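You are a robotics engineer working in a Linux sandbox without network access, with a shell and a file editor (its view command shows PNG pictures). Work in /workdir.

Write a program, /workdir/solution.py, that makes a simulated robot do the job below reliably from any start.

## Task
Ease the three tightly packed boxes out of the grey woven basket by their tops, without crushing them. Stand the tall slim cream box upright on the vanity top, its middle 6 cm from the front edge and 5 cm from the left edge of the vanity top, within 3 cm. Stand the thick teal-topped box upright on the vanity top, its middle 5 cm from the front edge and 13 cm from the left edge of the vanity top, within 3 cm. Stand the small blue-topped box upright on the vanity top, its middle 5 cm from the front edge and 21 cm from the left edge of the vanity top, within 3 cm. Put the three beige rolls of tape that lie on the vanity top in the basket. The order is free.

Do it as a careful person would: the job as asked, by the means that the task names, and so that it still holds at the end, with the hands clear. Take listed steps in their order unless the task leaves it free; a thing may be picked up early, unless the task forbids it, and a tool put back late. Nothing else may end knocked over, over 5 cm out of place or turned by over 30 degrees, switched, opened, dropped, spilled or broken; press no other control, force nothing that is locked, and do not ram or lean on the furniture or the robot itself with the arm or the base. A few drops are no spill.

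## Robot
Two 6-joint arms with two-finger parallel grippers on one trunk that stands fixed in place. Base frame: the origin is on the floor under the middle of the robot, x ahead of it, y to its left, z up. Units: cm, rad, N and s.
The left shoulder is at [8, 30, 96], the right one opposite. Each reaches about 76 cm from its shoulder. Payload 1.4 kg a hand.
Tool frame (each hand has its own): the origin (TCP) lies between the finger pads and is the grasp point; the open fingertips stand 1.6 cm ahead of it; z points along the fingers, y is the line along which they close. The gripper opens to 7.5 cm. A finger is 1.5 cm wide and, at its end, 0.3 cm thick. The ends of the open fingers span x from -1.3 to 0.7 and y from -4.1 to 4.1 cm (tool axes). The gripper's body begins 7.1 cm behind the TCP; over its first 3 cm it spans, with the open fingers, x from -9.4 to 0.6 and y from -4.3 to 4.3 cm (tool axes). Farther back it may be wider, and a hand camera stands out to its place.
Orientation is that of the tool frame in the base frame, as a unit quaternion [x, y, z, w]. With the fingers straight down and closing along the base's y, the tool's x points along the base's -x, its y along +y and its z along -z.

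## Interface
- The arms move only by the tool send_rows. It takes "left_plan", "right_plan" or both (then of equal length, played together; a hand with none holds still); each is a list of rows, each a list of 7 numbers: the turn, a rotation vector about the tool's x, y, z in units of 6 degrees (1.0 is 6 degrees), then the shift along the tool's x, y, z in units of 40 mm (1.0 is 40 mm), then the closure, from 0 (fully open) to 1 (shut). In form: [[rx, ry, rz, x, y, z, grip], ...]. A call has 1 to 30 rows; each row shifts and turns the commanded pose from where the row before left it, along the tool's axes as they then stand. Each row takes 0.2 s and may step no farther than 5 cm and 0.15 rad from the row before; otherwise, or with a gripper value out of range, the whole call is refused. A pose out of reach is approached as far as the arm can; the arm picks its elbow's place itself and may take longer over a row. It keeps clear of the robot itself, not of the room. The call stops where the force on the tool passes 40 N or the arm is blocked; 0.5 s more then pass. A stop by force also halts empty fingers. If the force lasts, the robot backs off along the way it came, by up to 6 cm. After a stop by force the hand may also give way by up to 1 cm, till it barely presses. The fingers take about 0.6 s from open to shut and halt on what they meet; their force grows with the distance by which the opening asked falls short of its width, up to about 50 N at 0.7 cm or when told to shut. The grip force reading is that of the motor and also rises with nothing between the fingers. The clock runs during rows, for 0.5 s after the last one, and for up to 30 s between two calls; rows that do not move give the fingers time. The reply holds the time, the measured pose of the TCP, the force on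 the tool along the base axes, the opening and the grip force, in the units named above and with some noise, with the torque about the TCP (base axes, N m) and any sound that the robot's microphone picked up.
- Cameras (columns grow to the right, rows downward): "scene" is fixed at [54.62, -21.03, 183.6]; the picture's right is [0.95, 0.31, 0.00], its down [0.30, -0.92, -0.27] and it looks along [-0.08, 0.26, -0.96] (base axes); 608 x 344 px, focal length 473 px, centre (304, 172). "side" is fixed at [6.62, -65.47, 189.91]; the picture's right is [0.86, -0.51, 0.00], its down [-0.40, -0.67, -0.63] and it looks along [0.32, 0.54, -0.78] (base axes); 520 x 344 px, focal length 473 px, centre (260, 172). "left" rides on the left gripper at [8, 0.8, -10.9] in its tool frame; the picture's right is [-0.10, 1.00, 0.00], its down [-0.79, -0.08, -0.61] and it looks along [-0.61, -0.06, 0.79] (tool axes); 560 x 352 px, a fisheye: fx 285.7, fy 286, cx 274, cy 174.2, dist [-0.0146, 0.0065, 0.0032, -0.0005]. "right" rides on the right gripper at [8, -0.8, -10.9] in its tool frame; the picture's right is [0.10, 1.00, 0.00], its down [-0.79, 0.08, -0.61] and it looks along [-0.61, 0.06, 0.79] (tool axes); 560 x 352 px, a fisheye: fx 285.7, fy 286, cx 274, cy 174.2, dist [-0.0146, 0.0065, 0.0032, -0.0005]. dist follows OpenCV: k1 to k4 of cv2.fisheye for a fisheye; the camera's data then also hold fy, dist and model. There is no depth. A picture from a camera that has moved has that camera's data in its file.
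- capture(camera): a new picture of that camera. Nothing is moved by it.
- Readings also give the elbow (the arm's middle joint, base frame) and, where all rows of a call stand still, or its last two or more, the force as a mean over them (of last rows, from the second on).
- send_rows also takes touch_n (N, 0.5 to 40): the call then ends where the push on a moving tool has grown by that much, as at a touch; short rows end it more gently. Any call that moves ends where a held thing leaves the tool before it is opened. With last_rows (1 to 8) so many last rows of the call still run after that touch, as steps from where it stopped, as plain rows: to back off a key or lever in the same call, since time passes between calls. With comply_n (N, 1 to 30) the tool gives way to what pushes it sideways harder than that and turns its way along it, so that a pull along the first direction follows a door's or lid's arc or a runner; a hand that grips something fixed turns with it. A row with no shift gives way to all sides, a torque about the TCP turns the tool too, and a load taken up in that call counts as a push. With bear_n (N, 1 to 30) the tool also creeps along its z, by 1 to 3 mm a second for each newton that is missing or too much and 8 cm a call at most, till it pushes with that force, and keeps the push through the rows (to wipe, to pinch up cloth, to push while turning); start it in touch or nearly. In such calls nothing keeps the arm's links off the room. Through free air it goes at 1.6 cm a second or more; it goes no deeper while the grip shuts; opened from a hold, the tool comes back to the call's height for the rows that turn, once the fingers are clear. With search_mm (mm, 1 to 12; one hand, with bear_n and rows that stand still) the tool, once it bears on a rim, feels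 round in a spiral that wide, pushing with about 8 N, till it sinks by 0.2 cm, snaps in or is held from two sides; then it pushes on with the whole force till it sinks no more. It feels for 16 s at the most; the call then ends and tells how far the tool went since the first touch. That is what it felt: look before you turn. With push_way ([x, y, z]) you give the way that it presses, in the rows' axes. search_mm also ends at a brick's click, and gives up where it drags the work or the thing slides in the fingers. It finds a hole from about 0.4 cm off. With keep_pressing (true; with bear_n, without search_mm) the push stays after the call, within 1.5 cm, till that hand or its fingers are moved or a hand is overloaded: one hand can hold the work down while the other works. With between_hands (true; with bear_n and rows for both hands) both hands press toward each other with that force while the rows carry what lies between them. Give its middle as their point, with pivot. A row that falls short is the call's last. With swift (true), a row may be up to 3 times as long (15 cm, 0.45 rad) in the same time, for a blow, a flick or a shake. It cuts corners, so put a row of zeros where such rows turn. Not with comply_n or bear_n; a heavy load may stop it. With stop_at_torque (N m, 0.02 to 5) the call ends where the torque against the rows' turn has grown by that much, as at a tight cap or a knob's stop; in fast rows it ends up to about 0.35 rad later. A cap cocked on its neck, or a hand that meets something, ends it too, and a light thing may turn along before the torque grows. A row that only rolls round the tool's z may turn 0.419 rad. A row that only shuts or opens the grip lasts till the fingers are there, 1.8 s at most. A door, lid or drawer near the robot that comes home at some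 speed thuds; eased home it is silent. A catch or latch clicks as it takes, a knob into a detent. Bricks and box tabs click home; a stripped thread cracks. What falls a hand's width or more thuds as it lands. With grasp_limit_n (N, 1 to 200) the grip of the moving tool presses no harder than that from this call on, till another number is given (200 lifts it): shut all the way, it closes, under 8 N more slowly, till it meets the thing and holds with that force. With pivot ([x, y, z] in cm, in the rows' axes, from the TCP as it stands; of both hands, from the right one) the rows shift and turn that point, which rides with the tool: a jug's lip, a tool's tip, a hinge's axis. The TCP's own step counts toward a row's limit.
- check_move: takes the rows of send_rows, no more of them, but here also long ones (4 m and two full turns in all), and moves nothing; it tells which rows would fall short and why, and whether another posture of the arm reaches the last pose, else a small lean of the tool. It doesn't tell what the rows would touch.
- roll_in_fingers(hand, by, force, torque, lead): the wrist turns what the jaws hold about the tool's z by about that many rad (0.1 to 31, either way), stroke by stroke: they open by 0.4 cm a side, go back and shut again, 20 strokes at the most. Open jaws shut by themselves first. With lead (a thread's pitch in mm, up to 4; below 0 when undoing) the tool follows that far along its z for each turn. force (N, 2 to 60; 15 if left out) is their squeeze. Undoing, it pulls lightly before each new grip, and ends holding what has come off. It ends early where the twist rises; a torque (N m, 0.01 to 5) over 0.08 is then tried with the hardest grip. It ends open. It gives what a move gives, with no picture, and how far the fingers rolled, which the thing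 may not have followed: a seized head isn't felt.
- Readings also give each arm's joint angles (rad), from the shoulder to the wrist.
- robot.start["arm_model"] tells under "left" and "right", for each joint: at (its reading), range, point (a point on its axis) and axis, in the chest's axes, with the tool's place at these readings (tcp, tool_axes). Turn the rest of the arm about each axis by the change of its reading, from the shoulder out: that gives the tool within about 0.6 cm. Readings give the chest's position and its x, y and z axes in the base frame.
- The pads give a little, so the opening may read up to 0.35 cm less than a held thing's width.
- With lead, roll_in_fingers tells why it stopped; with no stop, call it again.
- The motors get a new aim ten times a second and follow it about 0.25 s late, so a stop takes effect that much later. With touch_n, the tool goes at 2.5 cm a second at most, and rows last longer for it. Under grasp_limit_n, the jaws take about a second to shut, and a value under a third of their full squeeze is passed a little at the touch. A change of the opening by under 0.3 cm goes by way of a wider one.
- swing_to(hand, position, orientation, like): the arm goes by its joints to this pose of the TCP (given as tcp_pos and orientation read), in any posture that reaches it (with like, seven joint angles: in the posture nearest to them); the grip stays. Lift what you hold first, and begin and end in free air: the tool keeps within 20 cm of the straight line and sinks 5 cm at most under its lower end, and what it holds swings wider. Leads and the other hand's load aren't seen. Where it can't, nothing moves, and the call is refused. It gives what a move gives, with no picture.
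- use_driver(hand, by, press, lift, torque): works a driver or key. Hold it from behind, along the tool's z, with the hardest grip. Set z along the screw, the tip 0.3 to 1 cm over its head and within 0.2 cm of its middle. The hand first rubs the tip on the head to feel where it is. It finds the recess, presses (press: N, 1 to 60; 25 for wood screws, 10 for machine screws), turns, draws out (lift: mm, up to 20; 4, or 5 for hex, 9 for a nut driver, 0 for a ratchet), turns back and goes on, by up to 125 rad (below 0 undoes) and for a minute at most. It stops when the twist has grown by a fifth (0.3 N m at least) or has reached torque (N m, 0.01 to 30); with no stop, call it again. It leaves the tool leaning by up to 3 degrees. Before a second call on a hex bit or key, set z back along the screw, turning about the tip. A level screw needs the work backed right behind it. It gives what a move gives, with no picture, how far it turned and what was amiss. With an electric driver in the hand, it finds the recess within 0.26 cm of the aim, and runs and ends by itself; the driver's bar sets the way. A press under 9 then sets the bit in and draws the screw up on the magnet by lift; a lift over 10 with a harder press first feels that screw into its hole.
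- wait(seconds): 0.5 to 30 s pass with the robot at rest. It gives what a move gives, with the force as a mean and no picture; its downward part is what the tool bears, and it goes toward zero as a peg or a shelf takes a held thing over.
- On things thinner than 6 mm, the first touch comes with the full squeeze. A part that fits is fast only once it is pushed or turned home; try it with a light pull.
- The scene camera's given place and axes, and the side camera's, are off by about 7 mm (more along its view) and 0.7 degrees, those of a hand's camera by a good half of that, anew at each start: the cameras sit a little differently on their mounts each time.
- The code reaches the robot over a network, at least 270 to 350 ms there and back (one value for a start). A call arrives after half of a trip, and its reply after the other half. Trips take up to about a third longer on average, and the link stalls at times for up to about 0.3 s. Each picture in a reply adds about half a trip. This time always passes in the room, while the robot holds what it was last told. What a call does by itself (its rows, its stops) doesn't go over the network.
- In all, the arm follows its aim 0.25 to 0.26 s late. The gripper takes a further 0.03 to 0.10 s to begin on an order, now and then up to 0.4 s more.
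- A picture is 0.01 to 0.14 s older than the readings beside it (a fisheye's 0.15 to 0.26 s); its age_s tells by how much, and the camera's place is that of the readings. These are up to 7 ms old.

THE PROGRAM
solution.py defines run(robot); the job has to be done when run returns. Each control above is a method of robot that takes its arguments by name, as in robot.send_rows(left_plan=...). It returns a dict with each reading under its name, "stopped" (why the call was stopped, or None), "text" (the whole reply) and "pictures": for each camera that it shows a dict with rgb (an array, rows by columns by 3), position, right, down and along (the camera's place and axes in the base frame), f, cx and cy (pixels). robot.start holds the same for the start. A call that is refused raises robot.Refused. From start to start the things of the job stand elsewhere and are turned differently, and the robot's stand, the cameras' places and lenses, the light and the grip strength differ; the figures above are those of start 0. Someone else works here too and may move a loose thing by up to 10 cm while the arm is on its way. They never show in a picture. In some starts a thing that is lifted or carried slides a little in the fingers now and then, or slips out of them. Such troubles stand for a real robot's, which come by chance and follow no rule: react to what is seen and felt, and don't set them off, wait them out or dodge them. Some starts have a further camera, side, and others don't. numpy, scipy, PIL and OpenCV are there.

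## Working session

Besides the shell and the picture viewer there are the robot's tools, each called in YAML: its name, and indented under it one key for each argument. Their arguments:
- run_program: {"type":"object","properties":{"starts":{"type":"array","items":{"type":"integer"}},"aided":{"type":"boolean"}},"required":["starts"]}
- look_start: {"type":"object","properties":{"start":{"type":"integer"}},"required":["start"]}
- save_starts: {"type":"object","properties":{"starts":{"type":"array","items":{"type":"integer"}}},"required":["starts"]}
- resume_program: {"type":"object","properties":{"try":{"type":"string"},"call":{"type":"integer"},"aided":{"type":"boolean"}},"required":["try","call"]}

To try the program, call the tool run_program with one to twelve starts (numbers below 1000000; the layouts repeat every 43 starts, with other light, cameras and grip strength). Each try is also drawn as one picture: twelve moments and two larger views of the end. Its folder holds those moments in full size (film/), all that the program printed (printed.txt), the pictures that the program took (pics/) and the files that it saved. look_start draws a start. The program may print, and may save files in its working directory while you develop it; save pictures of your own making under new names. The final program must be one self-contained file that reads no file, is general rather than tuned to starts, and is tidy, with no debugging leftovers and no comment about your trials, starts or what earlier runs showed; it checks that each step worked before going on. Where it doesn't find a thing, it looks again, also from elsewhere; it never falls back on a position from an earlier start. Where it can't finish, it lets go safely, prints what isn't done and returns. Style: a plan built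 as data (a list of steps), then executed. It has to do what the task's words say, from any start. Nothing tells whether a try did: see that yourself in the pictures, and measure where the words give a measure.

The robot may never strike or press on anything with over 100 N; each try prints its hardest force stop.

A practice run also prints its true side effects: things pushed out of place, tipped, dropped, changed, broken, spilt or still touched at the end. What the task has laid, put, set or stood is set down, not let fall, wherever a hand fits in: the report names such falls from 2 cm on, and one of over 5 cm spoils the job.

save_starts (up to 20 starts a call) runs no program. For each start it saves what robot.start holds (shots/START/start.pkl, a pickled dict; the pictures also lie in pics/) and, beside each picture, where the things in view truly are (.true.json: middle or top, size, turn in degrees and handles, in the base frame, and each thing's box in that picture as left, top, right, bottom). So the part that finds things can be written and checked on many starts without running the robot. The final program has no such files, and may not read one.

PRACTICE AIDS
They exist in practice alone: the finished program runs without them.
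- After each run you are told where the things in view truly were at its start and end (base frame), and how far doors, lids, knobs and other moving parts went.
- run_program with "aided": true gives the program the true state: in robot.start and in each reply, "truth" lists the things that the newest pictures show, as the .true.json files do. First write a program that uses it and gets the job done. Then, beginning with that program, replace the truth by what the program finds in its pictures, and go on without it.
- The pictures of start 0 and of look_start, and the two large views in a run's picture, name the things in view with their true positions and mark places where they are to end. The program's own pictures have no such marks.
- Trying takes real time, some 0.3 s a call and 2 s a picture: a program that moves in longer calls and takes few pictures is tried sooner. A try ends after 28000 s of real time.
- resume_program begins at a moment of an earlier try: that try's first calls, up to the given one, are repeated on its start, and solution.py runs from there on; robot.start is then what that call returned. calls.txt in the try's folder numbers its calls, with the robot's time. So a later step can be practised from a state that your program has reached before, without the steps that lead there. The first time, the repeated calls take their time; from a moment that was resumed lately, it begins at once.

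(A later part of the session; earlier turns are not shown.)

```bash
cd /workdir && cat src/b_hand.py
```

```text
# ---------------------------------------------------------------- moving a hand

PLAY = np.radians([0.25, 0.72, 0.45, 0.45, 0.42, 0.28])   # how far friction holds each joint back


class Hand:
    """Moves one hand along true poses, making up for friction and for the readings' error."""

    def __init__(self, robot, side):
        self.robot, self.side = robot, side
        self.error = np.zeros(6)   # true pose less read pose: shift and turn
        self.sightings = []        # poses at which the camera has told the error, and that error
        self.mount = None          # the camera's true pose in the tool frame
        self.play = PLAY           # what the joints trail by, against their way
        self.sag = np.zeros(6)     # and what they trail by either way
        self.closure = 0.0
        self.held = None           # the thing in the fingers, in the tool frame
        self.read(robot.start)
        self.command = self.reading

    def read(self, reply):
        self.reading = (np.array(reply[self.side + "_tcp_pos"], float),
                        Rotation.from_quat(reply[self.side + "_orientation"]).as_matrix())
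        self.gap = reply[self.side + "_finger_gap"]
        self.elbow = np.array(reply[self.side + "_elbow"], float)

    @property
    def pose(self):
        return self.reading[0] + self.error[:3], turn(self.error[3:]) @ self.reading[1]

    @property
    def load(self):
        """The held thing, in the room."""
        p, R = self.pose
        return self.held.at(p + R @ self.held.pos, R @ self.held.R)

    def usual_error(self, pose):
        """The error to expect at a pose, from that seen at like poses."""
        if not self.sightings:
            return self.error
        weights = [(1 + (apart(pose, seen) / 6) ** 2) ** -2 for seen, _ in self.sightings]
        return np.average([error for _, error in self.sightings], 0, weights)

    def joints(self, p, R):
        return inverse(self.side, p - self.error[:3], turn(-self.error[3:]) @ R)

    def reaches(self, p, R, spare=0.0):
        q, stretch = self.joints(p, R)
        room = 0.03 + 0.08 * spare
        return (stretch < STRETCH - spare) & (q > LIMITS[:, 0] + room).all(1) & (q < LIMITS[:, 1] - room).all(1)

    def send(self, rows, **options):
        for i in range(0, len(rows), 30):
            try:
                reply = self.robot.send_rows(**{self.side + "_plan": rows[i:i + 30]}, **options)
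            except self.robot.Refused as refusal:
                raise Trouble(f"a move was refused: {refusal}")
            self.read(reply)
            if reply["stopped"]:
                self.command = self.reading
                raise Trouble(f"a move was stopped: {reply['stopped']}")

    def move(self, *poses, speed=2.0, free=True):
        """Go through the poses, at speed cm a row. Gives what is left of the way."""
        if self.sightings and min(apart(poses[-1], self.pose), apart(poses[-1], self.sightings[-1][0])) > 8:
            self.error = self.usual_error(poses[-1])
        p, R = through([self.pose, *poses], speed, 0.03 * min(speed + 0.6, 3))
        q, stretch = self.joints(p, R)
        if stretch.max() > STRETCH + 0.3 or (q < LIMITS[:, 0]).any() or (q > LIMITS[:, 1]).any():
            raise Trouble("the way leads out of reach")
        start = self.joints(self.pose[0][None], self.pose[1][None])[0]
        way = np.clip(np.diff(np.r_[start, q], axis=0) / np.radians(0.06), -1, 1)
        commands = [self.command, *zip(*forward(self.side, q + self.play * way + self.sag))]
        commands = [self.command, *zip(*through(commands, 4.5, 0.14))]
        self.command = commands[-1]
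        self.send([[*map(float, turn_vector(a[1].T @ b[1]) / np.radians(6)),
                    *map(float, a[1].T @ (b[0] - a[0]) / 4), self.closure] for a, b in zip(commands, commands[1:])])
        if free:
            short = q[-1] - self.joints(self.pose[0][None], self.pose[1][None])[0][0]
            self.sag = np.clip(self.sag + 0.35 * short, -0.04, 0.04)
            self.play = np.clip(self.play + 0.25 * short * way[-1], 0.4 * PLAY, 2 * PLAY)
        return poses[-1][0] - self.pose[0]

    def settle(self, pose, within=0.15, speed=1.0):
        """Go to the pose and correct what is left."""
        for _ in range(4):
            left = np.linalg.norm(pose[0] - self.pose[0])
            if left < within and np.linalg.norm(turn_vector(pose[1] @ self.pose[1].T)) < 0.015:
                break
            self.move(pose, speed=speed)
        return np.linalg.norm(pose[0] - self.pose[0])

    def open_to(self, gap, rows=1):
        closure = float(np.clip(1 - gap / OPEN, 0, 1))
        steps = np.linspace(1 - self.gap / OPEN, closure, rows + 1)[1:].clip(0, 1)
        self.closure = closure
        self.send([[0.0] * 6 + [float(c)] for c in (*steps, closure)])

    def shut(self, force):
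        self.closure = 1.0
        self.send([[0.0] * 6 + [1.0]] * 4, grasp_limit_n=force)


# ---------------------------------------------------------------- planning

MARGIN = {"box": 0.7, "packed": 0.3, "basket": 0.3, "roll": 0.3, "wall": 0.5, "basin": 0.2, "top": 0.1}


def loaded_balls(hand, gap, held):
    skin = np.zeros((0, 3)) if held is None else held.place(held.skin())
    return np.r_[hand_balls(hand.side, gap), np.c_[skin, np.zeros(len(skin))]]


def room(hand, world, p, R, gap, held=None, low=False):
    """For each pose, the least distance of the hand and its load from anything, beyond the margin.

    With low, the fingertips are meant to come close to the vanity top.
    """
    balls = loaded_balls(hand, gap, held)
    least = np.empty(len(p))
    for i in range(0, len(p), 64):
        points = p[i:i + 64, None] + balls[:, :3] @ R[i:i + 64].transpose(0, 2, 1)
        least[i:i + 64] = np.min([((d - balls[:, 3]).min(1) - MARGIN[kind]) * (6 if low and kind == "top" else 1)
                                  for kind, d in world.distances(points)], 0)
    return least


def headroom(hand, world, p, R, gap, held):
    """For each pose, how far below it the hand and its load can get when they come straight down."""
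    balls = loaded_balls(hand, gap, held)
    balls = balls[balls[:, 0] > -4.5]
    cell, corner = 0.15, np.array([world.front - 25, world.left - 60])
    floor = np.dstack([np.moveaxis(np.indices((450, 450)), 0, -1) * cell + corner, np.zeros((450, 450))])
    sink = np.full(len(p), np.inf)
    for radius in np.unique(balls[:, 3]):
        heights = np.where(floor[..., 0] > world.front - 1 - radius, TOP + 1.0, 0.0)
        heights[floor[..., 1] > world.left - 2 - radius] = 200
        for thing in world:
            margin = MARGIN[thing.kind] + 0.25
            over = thing.distance(floor + thing.pos[2] * UP) < margin + radius
            heights[over] = np.maximum(heights[over], thing.top + margin)
        points = p[:, None] + balls[balls[:, 3] == radius, :3] @ R.transpose(0, 2, 1)
        i, j = np.moveaxis(np.rint((points[..., :2] - corner) / cell).astype(int).clip(0, 449), -1, 0)
        sink = np.minimum(sink, (points[..., 2] - radius - heights[i, j]).min(1))
    return sink


def route(hand, world, goal):
    """The shortest of a set of ways to the goal that keeps well clear of everything."""
    start, gap, held = hand.pose, hand.gap, hand.held
    asides = [np.array([-back, 0.0, up]) for back in (0, 4, 9, 15) for up in (0, 4, 9, 15)]
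    ways = [[start, shifted(start, a), shifted(goal, b), goal] for a in asides for b in asides]
    ways.sort(key=lambda way: sum(np.linalg.norm(b[0] - a[0]) for a, b in zip(way, way[1:])))
    ends = room(hand, world, *(np.array(part) for part in zip(start, goal)), gap, held)
    best = (-np.inf, None)
    for way in ways:
        way = [b for a, b in zip(way, way[1:]) if np.abs(b[0] - a[0]).max() + np.abs(b[1] - a[1]).max() > 1e-6] or [goal]
        p, R = through([start, *way], 1.3, 0.1)
        slack = min(0.0, STRETCH - hand.joints(start[0][None], start[1][None])[1][0] - 0.1)
        if not hand.reaches(p, R, max(slack, -0.3)).all():
            continue
        wanted = np.minimum(1.5, np.minimum(ends[0] + 0.15 * np.linalg.norm(p - start[0], axis=1),
                                            ends[1] + 0.15 * np.linalg.norm(p - goal[0], axis=1)))
        spare = (room(hand, world, p, R, gap, held) - wanted).min()
        best = max(best, (spare, way), key=lambda pair: pair[0])
        if spare > -0.15:
            break
    if best[0] < -1.0:
        raise Trouble("there is no free way")
    return best[1]


def grasp_pose(thing, heading, tilt, ahead, height):
    """The pose whose fingertip corner lies that far ahead of the thing's middle, at that height."""
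    R = aim(heading, tilt)
    tip = thing.pos + about(2, np.radians(heading)) @ [ahead, 0, 0]
    return np.array([tip[0], tip[1], height]) - R @ TIP, R


def carried(pose, thing, target):
    """Where the hand must go from this pose to bring the thing it holds to the target's pose."""
    spin = target.R @ thing.R.T
    return target.pos + spin @ (pose[0] - thing.pos), spin @ pose[1]


def backed(pose, distance, slope):
    """The pose drawn back toward the wrist, on a line that climbs at slope degrees."""
    level = pose[1][:, 2] - pose[1][:, 0]
    level = level * [1, 1, 0] / np.hypot(level[0], level[1])
    return shifted(pose, distance * (UP * np.sin(np.radians(slope)) - level * np.cos(np.radians(slope))))


def stack(poses):
    return tuple(np.array(part) for part in zip(*poses))
```

```bash
cd /workdir && cat src/c_see.py
```

```text
# ---------------------------------------------------------------- pictures

def sample(image, uv):
    """The image's values at many pixel positions; zero outside it."""
    flat = np.nan_to_num(uv.reshape(-1, 2), nan=-99).clip(-99, 9999).astype(np.float32)
    padded = np.concatenate([flat, np.zeros((-len(flat) % 1024, 2), np.float32)]).reshape(-1, 1024, 2)
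    values = cv2.remap(image, padded, None, cv2.INTER_LINEAR, borderMode=cv2.BORDER_CONSTANT)
    return values.reshape(-1, *image.shape[2:])[:len(flat)].reshape(*uv.shape[:-1], *image.shape[2:])


class View:
    """One picture with its lens, its camera's pose and its colour edges."""

    def __init__(self, picture):
        self.rgb = np.asarray(picture["rgb"])
        self.pose = (np.array(picture["position"], float),
                     nearest_rotation([picture["right"], picture["down"], picture["along"]]))
        self.focal = np.array([picture["f"], picture.get("fy", picture["f"])])
        self.centre = np.array([picture["cx"], picture["cy"]])
        self.fisheye = picture.get("dist") if picture.get("model") == "fisheye" else None
        self.free = np.ones(self.rgb.shape[:2], np.float32)   # zero where the hand is in the way
        image = cv2.GaussianBlur(np.sqrt(self.rgb.astype(np.float32) / 255 + 0.02), (0, 0), 0.9)
        image = np.dstack([image.mean(2), 1.5 * np.diff(image, axis=2)])
        self.gx = cv2.Sobel(image, cv2.CV_32F, 1, 0, scale=1 / 8)
        self.gy = cv2.Sobel(image, cv2.CV_32F, 0, 1, scale=1 / 8)
        xx, yy, xy = (self.gx ** 2).sum(2), (self.gy ** 2).sum(2), (self.gx * self.gy).sum(2)
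        self.grain = max(float(np.sqrt(np.percentile(xx + yy, 35))), 0.0012)
        self.lie = cv2.GaussianBlur(np.dstack([xx - yy, 2 * xy]) / (xx + yy + (4 * self.grain) ** 2)[..., None], (0, 0), 0.8)
        red, green, blue = cv2.split(np.log(cv2.GaussianBlur(self.rgb.astype(np.float32), (0, 0), 0.6) + 3))
        tint = np.dstack([green, red - green, blue - green])
        self.tint = tint - np.median(tint[::4, ::4], (0, 1))
        self.likenesses = {}

    def pixels(self, points, pose=None):
        eye, R = pose or self.pose
        v = (points - eye) @ R
        if self.fisheye is None:
            return self.centre + self.focal * v[..., :2] / v[..., 2:]
        r = np.hypot(v[..., 0], v[..., 1]) + 1e-9
        angle = np.arctan2(r, v[..., 2])
        bent = angle * np.polyval([*self.fisheye[::-1], 1], angle ** 2)
        return self.centre + self.focal * v[..., :2] * (bent / r)[..., None]

    def edges(self, points, directions, pose=None):
        """Where edge points show, and the edge's normal in the picture at each."""
        uv = self.pixels(points, pose)
        d = self.pixels(points + 0.02 * directions, pose) - uv
        d /= np.linalg.norm(d, axis=-1, keepdims=True) + 1e-12
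        return uv, np.stack([d[..., 1], -d[..., 0]], -1)

    def match(self, uv, normal):
        """From -1 to 1: how well the picture has edges with these normals at these places."""
        lie = sample(self.lie, uv)
        nx, ny = normal[..., 0], normal[..., 1]
        return (lie[..., 0] * (nx ** 2 - ny ** 2) + lie[..., 1] * 2 * nx * ny) * sample(self.free, uv)

    def nearest_edges(self, uv, normal, reach):
        """How far along its normal each point is from a fitting edge, and how clear that edge is."""
        steps = np.arange(-reach - 1, reach + 1.01, 0.5)
        along = np.c_[-normal[:, 1], normal[:, 0]]
        where = (uv[:, None, None] + steps[:, None, None] * normal[:, None, None]
                 + np.array([-1.5, 0, 1.5])[:, None] * along[:, None, None])
        gx, gy = sample(self.gx, where).mean(2), sample(self.gy, where).mean(2)
        across, lengthwise = (np.linalg.norm(gx * d[:, None, :1] + gy * d[:, None, 1:], axis=2) for d in (normal, along))
        before, here, after = across[:, :-2], across[:, 1:-1], across[:, 2:]
        clear = np.maximum(here - 1.5 * lengthwise[:, 1:-1] - self.grain, 0)
        clear = clear / (clear + 5 * self.grain) * ((here > before) & (here >= after))
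        best = np.argmax(clear * np.exp(-(steps[1:-1] / reach) ** 2), 1)
        before, here, after, clear = (a[np.arange(len(uv)), best] for a in (before, here, after, clear))
        peak = np.clip(0.25 * (before - after) / np.minimum(before - 2 * here + after, -1e-9), -0.25, 0.25)
        return steps[1:-1][best] + peak, clear

    def fit(self, edges_of, x, doubt, reaches, blur=2.0):
        """Adjust the numbers x, zero but for their doubt, till edges_of(x) lie on the picture's edges."""
        doubt, unit = np.array(doubt, float), np.eye(len(x))
        for reach in reaches:
            uv, normal = edges_of(x)
            offset, clear = self.nearest_edges(uv, normal, reach)
            slope = np.stack([((edges_of(x + 0.01 * doubt * e)[0] - uv) * normal).sum(1) * 100 for e in unit], 1)
            step = np.zeros(len(x))
            for _ in range(5):
                weight = clear / (1 + ((offset - slope @ step) / (0.3 * reach)) ** 2) / blur ** 2
                firmness = slope.T @ (slope * weight[:, None]) + unit
                step = np.linalg.solve(firmness, slope.T @ (weight * offset) - x / doubt)
            x = x + step * doubt
        return x, doubt * np.sqrt(np.diag(np.linalg.inv(firmness)))

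    def visible(self, thing, others, spacing=4.0):
        """The thing's edges that this picture can show, in the thing's frame, and their share of its outline."""
        eye = self.pose[0]
        points, directions = outline(thing, eye, spacing * np.linalg.norm(thing.pos - eye) / self.focal[0])
        shown = self.shows(thing.place(points), [t for t in others if t.name != thing.name])
        points, directions = points[shown], directions[shown]
        apart = np.sort(np.unique(np.rint(self.pixels(thing.place(points)) / (0.6 * spacing)), axis=0, return_index=True)[1])
        return points[apart], directions[apart], shown.sum() / max(len(shown), 1)

    def shows(self, points, things):
        eye, R = self.pose
        shown = ((points - eye) @ R[:, 2] > 1) & (sample(self.free, self.pixels(points)) > 0.99)
        for thing in things:
            shown &= ~hides(thing, eye, points)
        return shown


def seen_half(thing):
    """Half the size that shows; the basket's size counts the bumps of its weave."""
    return thing.half - ([0.2, 0.07, 0.02] if thing.kind == "basket" else 0)


def hides(thing, eye, points):
    """Which points the thing hides from the eye."""
    half = seen_half(thing) - 0.03
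    if thing.kind == "vanity" and eye[2] < TOP + 0.8:
        half = half + 0.35 * UP
    slabs = [(-half, half)]
    if thing.kind == "basket":
        slabs = [(-half, np.where(e, BASKET_WALL - half, half)) for e in np.eye(3)]
        slabs += [(np.where(e, half - BASKET_WALL, -half), half) for e in np.eye(3)[:2]]
    origin, rays = thing.local(eye), (points - eye) @ thing.R + 1e-9
    end = 1 - 0.15 / np.linalg.norm(rays, axis=1)
    hidden = np.zeros(len(points), bool)
    for low, high in slabs:
        a, b = (low - origin) / rays, (high - origin) / rays
        near, far = np.minimum(a, b).max(1), np.maximum(a, b).min(1)
        if thing.kind == "roll":
            a, b = (rays[:, :2] ** 2).sum(1), rays[:, :2] @ origin[:2]
            root = np.sqrt(np.maximum(b * b - a * (origin[:2] @ origin[:2] - half[0] ** 2), 0))
            near, far = np.maximum(near, (-b - root) / a), np.minimum(far, (-b + root) / a)
        hidden |= (near < far) & (near < end) & (far > 0)
    return hidden


def outline(thing, eye, step):
    """Points and directions of the edges that the thing itself does not hide, in its own frame."""
    half, parts = seen_half(thing), []
    if thing.kind == "vanity":
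        return vanity_outline(thing, eye, step)
    if thing.kind == "roll":
        origin = thing.local(eye)
        face = half[2] if origin[2] > 0 else -half[2]
        for radius, z in ((half[0], face), (ROLL_HOLE, face), (half[0], -face)):
            a = np.linspace(0, 2 * np.pi, max(12, int(6.3 * radius / step)), endpoint=False)
            parts.append((np.c_[radius * np.cos(a), radius * np.sin(a), z + 0 * a], np.c_[-np.sin(a), np.cos(a), 0 * a]))
        spread = np.arccos(min(1.0, half[0] / (np.hypot(origin[0], origin[1]) + 1e-9)))
        for a in np.arctan2(origin[1], origin[0]) + np.array([-spread, spread]):
            rim = half[0] * np.array([np.cos(a), np.sin(a)])
            parts.append(segment([*rim, 0.2 - half[2]], [*rim, half[2] - 0.2], step))
    else:
        for axis, u, v in itertools.product(range(3), (-1, 1), (-1, 1)):
            middle, reach = np.roll([0, u, v], axis) * half, np.eye(3)[axis] * (half - 0.15)
            parts.append(segment(middle - reach, middle + reach, step))
    points, directions = join(parts)
    shown = ~hides(thing, eye, thing.place(points))
    return points[shown], directions[shown]


def vanity_outline(vanity, eye, step):
    """The rounded front edge's outline against what lies below it, and the joint with the wall."""
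    x, y, z = vanity.half
    axis = np.array([NOSE - x, z - NOSE])
    to_eye = vanity.local(eye)[::2] - axis
    grazing = np.arctan2(to_eye[1], to_eye[0]) + np.arccos(min(1.0, NOSE / np.linalg.norm(to_eye)))
    nose = axis + NOSE * np.array([np.cos(grazing), np.sin(grazing)])
    step = min(step, 0.6)
    return join([segment([nose[0], y - 50, nose[1]], [nose[0], y - 2, nose[1]], step),
                 segment([2 - x, y - WALL_JOINT, z], [30 - x, y - WALL_JOINT, z], step)])


def lattice(*axes):
    """All combinations of values from -reach to reach, for pairs of reach and step."""
    ranges = [np.arange(-round(reach / step), round(reach / step) + 1) * step for reach, step in axes]
    return np.stack(np.meshgrid(*ranges, indexing="ij"), -1).reshape(-1, len(axes))


def level_lattice(reach, step):
    """Shifts along the vanity top."""
    return lattice((reach, step), (reach, step), (0, 1))


# ---------------------------------------------------------------- the hand's camera

MOUNT = (np.array([8.0, 0.8, -10.91]),
         nearest_rotation([[-0.0982, 0.9952, 0.0], [-0.787, -0.0777, -0.6122], [-0.6092, -0.06, 0.7908]]))
# The open fingers' outline as that camera has it, in the tool frame: inner and outer edge of each, and a slide.
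FINGER_EDGES = [np.array(line) for line in (
    [[-4.07, 3.75, -3.23], [-2.8, 3.75, -1.04], [-1.73, 3.75, 0.7], [-0.74, 3.75, 1.8], [-0.18, 3.75, 1.86]],
    [[0.73, 3.91, 1.01], [0.74, 4.35, -1.41], [0.65, 5.94, -5.0], [0.53, 6.05, -6.95]],
    [[-4.65, -3.75, -4.44], [-2.93, -3.75, -1.9], [-1.58, -3.75, 0.07], [-0.41, -3.75, 1.36], [0.47, -3.75, 1.39]],
    [[0.74, -4.0, 0.97], [0.81, -4.37, -1.47], [0.89, -5.99, -5.58], [0.82, -6.05, -6.19]],
    [[0.66, 2.48, -6.4], [0.67, 0.44, -6.4]])]


def nudged(pose, change):
    return pose[0] + change[:3], turn(change[3:]) @ pose[1]


def find_mount(view):
    """The camera's true pose on the hand, from how it shows the open fingers, and how well that fits."""
    points, directions = join([segment(a, b, 0.2) for line in FINGER_EDGES for a, b in zip(line, line[1:])])
    shifts = lattice((1.3, 0.1), (1.0, 0.1), (1.4, 0.2))
    normal = view.edges(points[::2], directions[::2], MOUNT)[1]
    scores = view.match(view.pixels(points[::2] - shifts[:, None], MOUNT), normal).mean(1)
    change, _ = view.fit(lambda x: view.edges(points, directions, nudged(MOUNT, x)), np.r_[shifts[scores.argmax()], 0, 0, 0],
                         [0.4] * 3 + [0.005] * 3, (4, 3, 2, 2), blur=1.0)
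    mount = nudged(MOUNT, change)
    return mount, view.match(*view.edges(points, directions, mount)).mean()


def mask_hand(view, mount, gap):
    """Leave out of the view the hand itself and the lens's dark corners."""
    inward = np.array([0, (OPEN - gap) / 2, 0])
    shapes = [np.r_[[[-5.5, 3.75, -5.6]], *FINGER_EDGES[:2], [[-4, 6.05, -7.6], [-7, 4, -9]]] - inward,
              np.r_[[[-5.5, -3.75, -5.6]], *FINGER_EDGES[2:4], [[0.8, -6.05, -7], [-4, -6.05, -7.6], [-7, -4, -9]]] + inward,
              np.array([[0.66, 6, -6.4], [0.66, 0.1, -6.4], [-5, 0.1, -7.5], [-5, 6, -7.5]]) - inward,
              np.array([[-1.4, 4.4, -9.5], [-1.4, 4.4, -7.1], [-1.4, -4.4, -7.1], [-1.4, -4.4, -9.5], [-6, -4.4, -12], [-6, 4.4, -12]])]
    rows, columns = np.indices(view.free.shape)
    hidden = (np.hypot(columns - view.centre[0], rows - view.centre[1]) > 300).astype(np.uint8)
    for shape in shapes:
        rim = np.concatenate([np.linspace(a, b, 6) for a, b in zip(shape, np.roll(shape, -1, 0))])
        cv2.fillPoly(hidden, [np.round(view.pixels(rim, mount)).astype(np.int32)], 1)
    hidden[[0, -1]] = hidden[:, [0, -1]] = 1
    view.free = 1 - cv2.dilate(hidden, np.ones((9, 9), np.uint8)).astype(np.float32)


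def camera_pose(hand, change=np.zeros(6)):
    p, R = nudged(hand.pose, change)
    return p + R @ hand.mount[0], R @ hand.mount[1]


def correct(hand, change):
    hand.error = np.r_[hand.error[:3] + change[:3], turn_vector(turn(change[3:]) @ turn(hand.error[3:]))]


def room_edges(view, things):
    """All visible edges of these things, in the room's frame."""
    parts = [(thing, *view.visible(thing, things)[:2]) for thing in things]
    return join([(thing.place(points), directions @ thing.R.T) for thing, points, directions in parts])


def first_bearing(hand, view, things):
    """Find the hand's error roughly, while nothing is known of it."""
    points, directions = (part[::2] for part in room_edges(view, things))
    eye, R = view.pose
    best = (-1.0, None)
    for depth, spin in lattice((1.5, 1.5), (0.09, 0.03)):
        spins = turn(lattice((0.15, 0.007), (0.15, 0.007)) @ R[:, :2].T) @ turn(spin * R[:, 2])
        place = eye + depth * R[:, 2]
        normal = view.edges(points, directions, (place, turn(spin * R[:, 2]) @ R))[1]
        scores = view.match(view.pixels((points - place) @ spins + eye), normal).mean(1)
        if scores.max() > best[0]:
            best = (scores.max(), place, spins[scores.argmax()])
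    score, place, spin = best
    p = hand.pose[0]
    correct(hand, np.r_[place - p - spin @ (eye - p), turn_vector(spin)])
    view.pose = camera_pose(hand)
    return score


def edges_in_view(view, things, blockers=()):
    """Each thing that the view should show, with its visible edges."""
    parts = [(thing, *view.visible(thing, [*things, *blockers], 10 if thing.kind == "vanity" else 4)[:2]) for thing in things]
    return [part for part in parts if len(part[1]) >= 12]


def align(view, parts, pose_of, change, doubt, target=None):
    """Fit the camera's pose, pose_of(change), and the things' poses to the picture.

    Gives the change, or None if nothing fits, and for each thing how well its edges were found.
    """
    def edges_of(x):
        moved = [(thing.at(thing.pos + [dx, dy, 0], about(2, dyaw) @ thing.R), points, directions)
                 for (thing, points, directions), (dx, dy, dyaw) in zip(parts, x[6:].reshape(-1, 3))]
        return view.edges(*join([(t.place(points), directions @ t.R.T) for t, points, directions in moved]), pose_of(x[:6]))

    x, doubts = [change], [np.repeat(doubt, 3)]
    shifts = level_lattice(1.5, 0.1)
    far = np.linalg.norm(shifts, axis=1)
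    for thing, points, directions in parts:
        shift, spread = np.zeros(3), thing.doubt
        if len(points) >= 30 and (thing.name == target or thing.doubt > 0.45):
            normal = view.edges(thing.place(points), directions @ thing.R.T, pose_of(change))[1]
            scores = view.match(view.pixels(thing.place(points) + shifts[:, None], pose_of(change)), normal).mean(1) - 0.05 * far
            if scores.max() > max(0.3, scores[far < 0.15].max() + 0.05):
                shift, spread = shifts[scores.argmax()], max(spread, 1.5 * far[scores.argmax()])
        x.append(shift)
        doubts.append([spread, spread, 1e-4 if thing.kind in ("roll", "vanity") else 0.1 * spread])
    x, left = view.fit(edges_of, np.concatenate(x), np.concatenate(doubts), (6, 4, 3, 2, 2) if view.fisheye else (2.5, 2, 1.5, 1.5))
    found = np.split(view.match(*edges_of(x)), np.cumsum([len(points) for _, points, _ in parts])[:-1])
    scores = {thing.name: part.sum() / (len(part) + 8) for (thing, _, _), part in zip(parts, found)}
    if np.concatenate(found).mean() < 0.3:
        return None, dict.fromkeys(scores, 0.0)
    for (thing, _, _), (dx, dy, dyaw), spread in zip(parts, x[6:].reshape(-1, 3), left[6:].reshape(-1, 3)):
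        if scores[thing.name] > 0.3:
            thing.pos, thing.R = thing.pos + [dx, dy, 0], about(2, dyaw) @ thing.R
            thing.doubt = max(0.15, spread[:2].max())
    return x[:6], scores


def register(hand, view, things, target=None, doubt=(0.35, 0.012)):
    """Match a picture of the hand's camera to the things; correct the hand's error and their poses."""
    parts = edges_in_view(view, things, [hand.load] if hand.held else [])
    if all(thing.kind == "vanity" for thing, _, _ in parts):
        return {}
    last, hand.error = hand.error, hand.usual_error(hand.pose)
    points, directions = (a[::2] for a in join([(t.place(points), directions @ t.R.T) for t, points, directions in parts]))
    shifts = lattice((2.0, 0.1), (2.0, 0.1), (1.2, 0.4)) @ view.pose[1].T
    scores = view.match(view.pixels(points - shifts[:, None]), view.edges(points, directions)[1]).mean(1)
    change = last - hand.error
    change[:3] += shifts[np.argmax(scores - 0.04 * ((change[:3] + shifts) ** 2).sum(1))]
    change, scores = align(view, parts, lambda x: camera_pose(hand, x), change, doubt, target)
    if change is None:
        hand.error = last
    else:
        correct(hand, change)
        hand.sightings.append((hand.pose, hand.error))
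    view.pose = camera_pose(hand)
    return scores


def register_load(hand, view):
    """Find how the held thing lies now: it can slide and swivel between the pads. Gives how well that fits."""
    view, down = copy.copy(view), -hand.pose[1][2] * [1, 0, 1]
    view.pose = hand.mount

    def moved(x):
        spin = about(1, x[2])
        return hand.held.at(spin @ hand.held.pos + x[0] * down + x[1] * np.cross(down, [0, 1, 0]), spin @ hand.held.R)

    best = (-np.inf, None)
    for slide, swivel in itertools.product(np.arange(0, 4.5, 1.0), np.radians(np.arange(-24, 25, 3))):
        tries = lattice((0.5, 0.08), (1.2, 0.2), (0, 1)) + [slide, 0, swivel]
        thing = moved([slide, 0, swivel])
        points, directions, _ = view.visible(thing, [], 6.0)
        if len(points) >= 15:
            uv = view.pixels(thing.place(points) + (tries[:, :1] - slide)[:, None] * down
                             + tries[:, 1:2, None] * np.cross(down, [0, 1, 0]))
            found = view.match(uv, view.edges(thing.place(points), directions @ thing.R.T)[1])
            scores = found.sum(1) / (len(points) + 15) - np.abs(tries) @ [0.01, 0.04, 0.2]
            best = max(best, (scores.max(), tries[scores.argmax()]), key=lambda pair: pair[0])
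    if best[0] < 0.25:
        return 0.0
    points, directions, _ = view.visible(moved(best[1]), [])

    def edges_of(x):
        thing = moved(best[1] + x[:3])
        return view.edges(thing.place(points) + [0, x[3], 0], directions @ thing.R.T)

    x, _ = view.fit(edges_of, np.zeros(4), [0.3, 0.3, 0.04, 0.1], (3, 2, 2))
    score = view.match(*edges_of(x)).mean()
    if score > 0.28:
        hand.held = moved(best[1] + x[:3])
    return score


# ---------------------------------------------------------------- the fixed cameras

def mask_arm(view, hand):
    """Leave the forearm and the hand out of a fixed camera's view."""
    p, R = hand.pose
    balls = loaded_balls(hand, hand.gap, hand.held)
    forearm = np.linspace(p - R @ WRIST_TO_TCP, hand.elbow, 12)
    points, radii = np.r_[p + balls[:, :3] @ R.T, forearm], np.r_[balls[:, 3] + 1.2, np.full(12, 6.0)]
    sizes = radii * view.focal[0] / np.linalg.norm(points - view.pose[0], axis=1)
    for (u, v), size in zip(view.pixels(points).clip(-999, 9999), sizes):
        cv2.circle(view.free, (int(u), int(v)), int(size) + 1, 0.0, -1)


def bring_in_line(view, things):
    """Correct a fixed camera's pose so that it shows the things where they are taken to be. Gives the fit."""
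    points, directions = room_edges(view, things)
    if len(points) < 40:
        return 0.0
    shifts = level_lattice(4, 0.2)
    scores = view.match(view.pixels(points - shifts[:, None]), view.edges(points, directions)[1]).mean(1)
    change, _ = view.fit(lambda x: view.edges(points, directions, nudged(view.pose, x)),
                         np.r_[shifts[scores.argmax()], 0, 0, 0], [1.5] * 3 + [0.01] * 3, (3, 2, 2, 1.5), blur=1.0)
    view.pose = nudged(view.pose, change)
    return view.match(*view.edges(points, directions)).mean()


def refine(view, things):
    """Correct the things' poses by a fixed camera's picture."""
    parts = edges_in_view(view, things)
    return align(view, parts, lambda x: nudged(view.pose, x), np.zeros(6), (0.05, 0.0005))[1] if parts else {}
```

```bash
cd /workdir && cat src/d_find.py
```

```text
# ---------------------------------------------------------------- finding things

# The colour of a thing's top against the picture's usual colour, and how far it may differ:
# brightness, red and blue, as logarithms.
TINTS = {"cream": ((0.6, -0.06, 0.02), (0.3, 0.09, 0.09)),
         "teal": ((0.2, -0.85, 0.14), (0.4, 0.3, 0.12)),
         "blue": ((-0.1, -0.4, 0.55), (0.5, 0.3, 0.25)),
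         "roll": ((0.48, 0.02, -0.1), (0.3, 0.08, 0.08)),
         "basket": ((-0.8, -0.12, 0.12), (0.6, 0.1, 0.1))}
FOUND = {"box": 0.33, "basket": 0.27, "roll": 0.45}   # the least evidence for a thing to count as found
GONE = 0.17                                           # and the most for it to count as gone


def model(name):
    """The named thing, standing on the vanity top."""
    kind = "box" if name in BOXES else name.split()[0]
    size = BOXES.get(name, BASKET if kind == "basket" else ROLL)
    return Thing(name, kind, size, [0, 0, TOP + size[2] / 2])


def likeness(view, thing):
    """From 0 to 1: how much each pixel has the colour of the thing's top."""
    key = thing.name.split()[0]
    if key not in view.likenesses:
        colour, spread = TINTS[key]
        view.likenesses[key] = np.exp(-0.5 * (((view.tint - colour) / spread) ** 2).sum(2)).astype(np.float32)
    return view.likenesses[key]


def marks(thing):
    """Points on the thing's top, and points just off it, in its own frame."""
    x, y, z = thing.half
    a = np.arange(16) * np.pi / 8
    ring = np.c_[np.cos(a), np.sin(a)]
    if thing.kind == "roll":
        on, off = ring * (x + ROLL_HOLE) / 2, np.r_[ring * 0.4 * ROLL_HOLE, ring * (x + 1)]
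    else:
        on = lattice((x - 0.5, (x - 0.5) / 3), (y - 0.4, (y - 0.4) / 2))
        off = ring / np.abs(ring).max(1, keepdims=True) * [x + 0.9, y + 0.9]
    return [np.c_[points, np.full(len(points), z)] for points in (on, off)]


def evidence(views, group, others, shifts):
    """How much of the things' edges and colours the pictures show at each shift, and how much they could show."""
    shown, showable = np.zeros(len(shifts)), 0.0
    for view, thing in itertools.product(views, group):
        blockers = [other for other in [*group, *others] if other.name != thing.name]
        points, directions, share = view.visible(thing, blockers, 3.0)
        if len(points) < 8:
            continue
        normal = view.edges(thing.place(points), directions @ thing.R.T)[1]
        score = view.match(view.pixels(thing.place(points) + shifts[:, None]), normal).mean(1)
        top = thing.place(marks(thing)[0])
        top = top[view.shows(top, blockers)]
        if len(top) >= 5 and view.pose[0][2] > thing.top + 5:
            colour = sample(likeness(view, thing), view.pixels(top + shifts[:, None])).mean(1)
            score = score * np.clip(0.2 + 1.3 * colour, 0, 1)
        elif view.fisheye is None:
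            continue
        shown, showable = shown + share * score, showable + share
    return shown, showable


def best_near(views, group, others, reach, step, turns):
    """Shift the things together, and turn them about the first, to where they fit best.

    Gives a figure to compare fits by, the evidence, and the things.
    """
    shifts = level_lattice(reach, step)
    best = (-np.inf, 0.0, group)
    for spin in about(2, np.radians(turns)):
        turned = [thing.at(group[0].pos + spin @ (thing.pos - group[0].pos), spin @ thing.R) for thing in group]
        shown, showable = evidence(views, turned, others, shifts)
        i = shown.argmax()
        if shown[i] - 0.2 * showable > best[0]:
            best = (shown[i] - 0.2 * showable, shown[i] / (showable + 0.1), [t.at(t.pos + shifts[i]) for t in turned])
    return best


def proposals(views, thing, others, centre, reach, count):
    """The poses around the centre at which the pictures have most of the thing's colour and shape."""
    spots = level_lattice(reach, 0.6) + [*centre[:2], thing.pos[2]]
    for other in others:
        if thing.kind in (other.kind, "roll"):
            inside = box_distance(other.local(spots)[:, :2], other.half[:2] * (0.7 if other.kind == "roll" else 1))
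            spots = spots[inside > 0.5 * thing.half[1]]
    spins = about(2, np.radians([0.0] if thing.kind == "roll" else np.arange(-90, 90, 15)))
    scores = np.zeros((len(spins), len(spots)))
    for view in views:
        like = likeness(view, thing) * view.free
        for other in others:
            if other.kind == "box":
                cv2.fillConvexPoly(like, cv2.convexHull(view.pixels(other.place(other.skin())).astype(np.int32)), 0.3)
        for i, spin in enumerate(spins):
            for points, weight in zip(marks(thing), (1.0, -0.7)):
                scores[i] += weight * sample(like, view.pixels(spots[:, None] + points @ spin.T)).mean(1)
    for _ in range(count):
        i, j = np.unravel_index(scores.argmax(), scores.shape)
        yield thing.at(spots[j], spins[i])
        scores[:, np.linalg.norm(spots - spots[j], axis=1) < 2.0] = -9


def seek(views, group, others, centre, reach):
    """Search around the centre for things that go with the first of them. Gives the evidence and the things."""
    lead, fits = group[0], []
    others = [other for other in others if all(other.name != thing.name for thing in group)]
    for guess in proposals(views, lead, others, centre, reach, 6):
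        spin = about(2, (guess.yaw - lead.yaw + np.pi / 2) % np.pi - np.pi / 2)
        moved = [thing.at(guess.pos + spin @ (thing.pos - lead.pos), spin @ thing.R) for thing in group]
        fits.append(best_near(views, moved, others, 1.6, 0.2, [0.0] if lead.kind == "roll" else np.arange(-12, 13, 3.0)))
    return max(fits, key=lambda fit: fit[0])[1:]


def is_gone(views, thing, others):
    """Whether the pictures show that the thing is not where it is taken to be."""
    shifts = level_lattice(2.4, 0.15)
    shown, showable = evidence(views, [thing], others, shifts)
    here = shown[np.linalg.norm(shifts, axis=1) < 0.8].max()
    return showable > 0.4 and here < max(GONE * showable, 0.7 * shown.max())


def packed(order, teal):
    """The basket with the boxes side by side in it in this order, around the teal one. That comes first."""
    widths = np.array([BOXES[name][1] for name in order]) + 0.25
    across = dict(zip(order, np.cumsum(widths) - widths / 2 - widths.sum() / 2), basket=0.0)
    group = [model(name) for name in ("teal", "cream", "blue", "basket")]
    return [thing.at(teal.pos + teal.R[:, 1] * (across[thing.name] - across["teal"])
                     + (thing.half[2] - teal.half[2] - BASKET_WALL * (thing.kind == "basket")) * UP, teal.R) for thing in group]


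def seek_basket(view):
    """Search all that the arm can reach for the packed basket. Gives the evidence and the things."""
    teal = model("teal")
    teal.pos[2] += BASKET_WALL
    guesses = [best_near([view], [guess], [], 1.6, 0.2, np.arange(-12, 13, 4.0))
               for guess in proposals([view], teal, [], np.array([62.0, 0.0]), 42, 3)]
    teal = max(guesses, key=lambda fit: fit[0])[2][0]
    fits = [best_near([view], packed(order, teal), [], 3.0, 0.3, np.arange(-90, 90, 6.0)) for order in itertools.permutations(BOXES)]
    _, score, group = best_near([view], max(fits, key=lambda fit: fit[0])[2], [], 0.6, 0.1, np.arange(-4, 4.1, 1.0))
    return score, group


def seek_vanity(views, things):
    """Find the front edge and the joint with the wall: the lines where the top's own colour ends."""
    spots = np.array([thing.pos for thing in things])
    vanity, scores = vanity_at(spots[:, 0].min() - 10, spots[:, 1].max() + 15), [0.0, 0.0]
    around = level_lattice(7, 0.5) + [*np.median(spots, 0)[:2], TOP]
    for reach, (axis, outward) in itertools.product((11.0, 2.0), enumerate(np.diag([-1.0, 1.0, 0.0])[:2])):
        shifts = np.arange(-reach, reach, 0.1)[:, None] * outward
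        shown, showable = 0.0, 0.3
        for view in views:
            bare = around[view.shows(around, things)]
            if len(bare) < 20:
                continue
            colour = np.median(sample(view.tint, view.pixels(bare)), 0)
            like = np.exp(-0.5 * (((view.tint - colour) / (0.6, 0.05, 0.05)) ** 2).sum(2)).astype(np.float32)
            points, directions = vanity_outline(vanity, view.pose[0], 0.6)
            along = np.abs(directions[:, axis]) < 0.5
            points, directions = vanity.place(points[along]) + shifts[:, None], directions[along]
            inside, beyond = (sample(like, view.pixels(points + way * outward)) for way in (-1.0, 1.0))
            free = view.shows(points.reshape(-1, 3), things).reshape(len(shifts), -1)
            shown = shown + ((view.match(*view.edges(points, directions)) + 0.7 * (inside - beyond)) * free).mean(1)
            showable = showable + free.mean(1)
        best = np.argmax(shown / showable)
        vanity, scores[axis] = vanity.at(vanity.pos + shifts[best]), np.max(shown / showable)
    return min(scores), vanity
```

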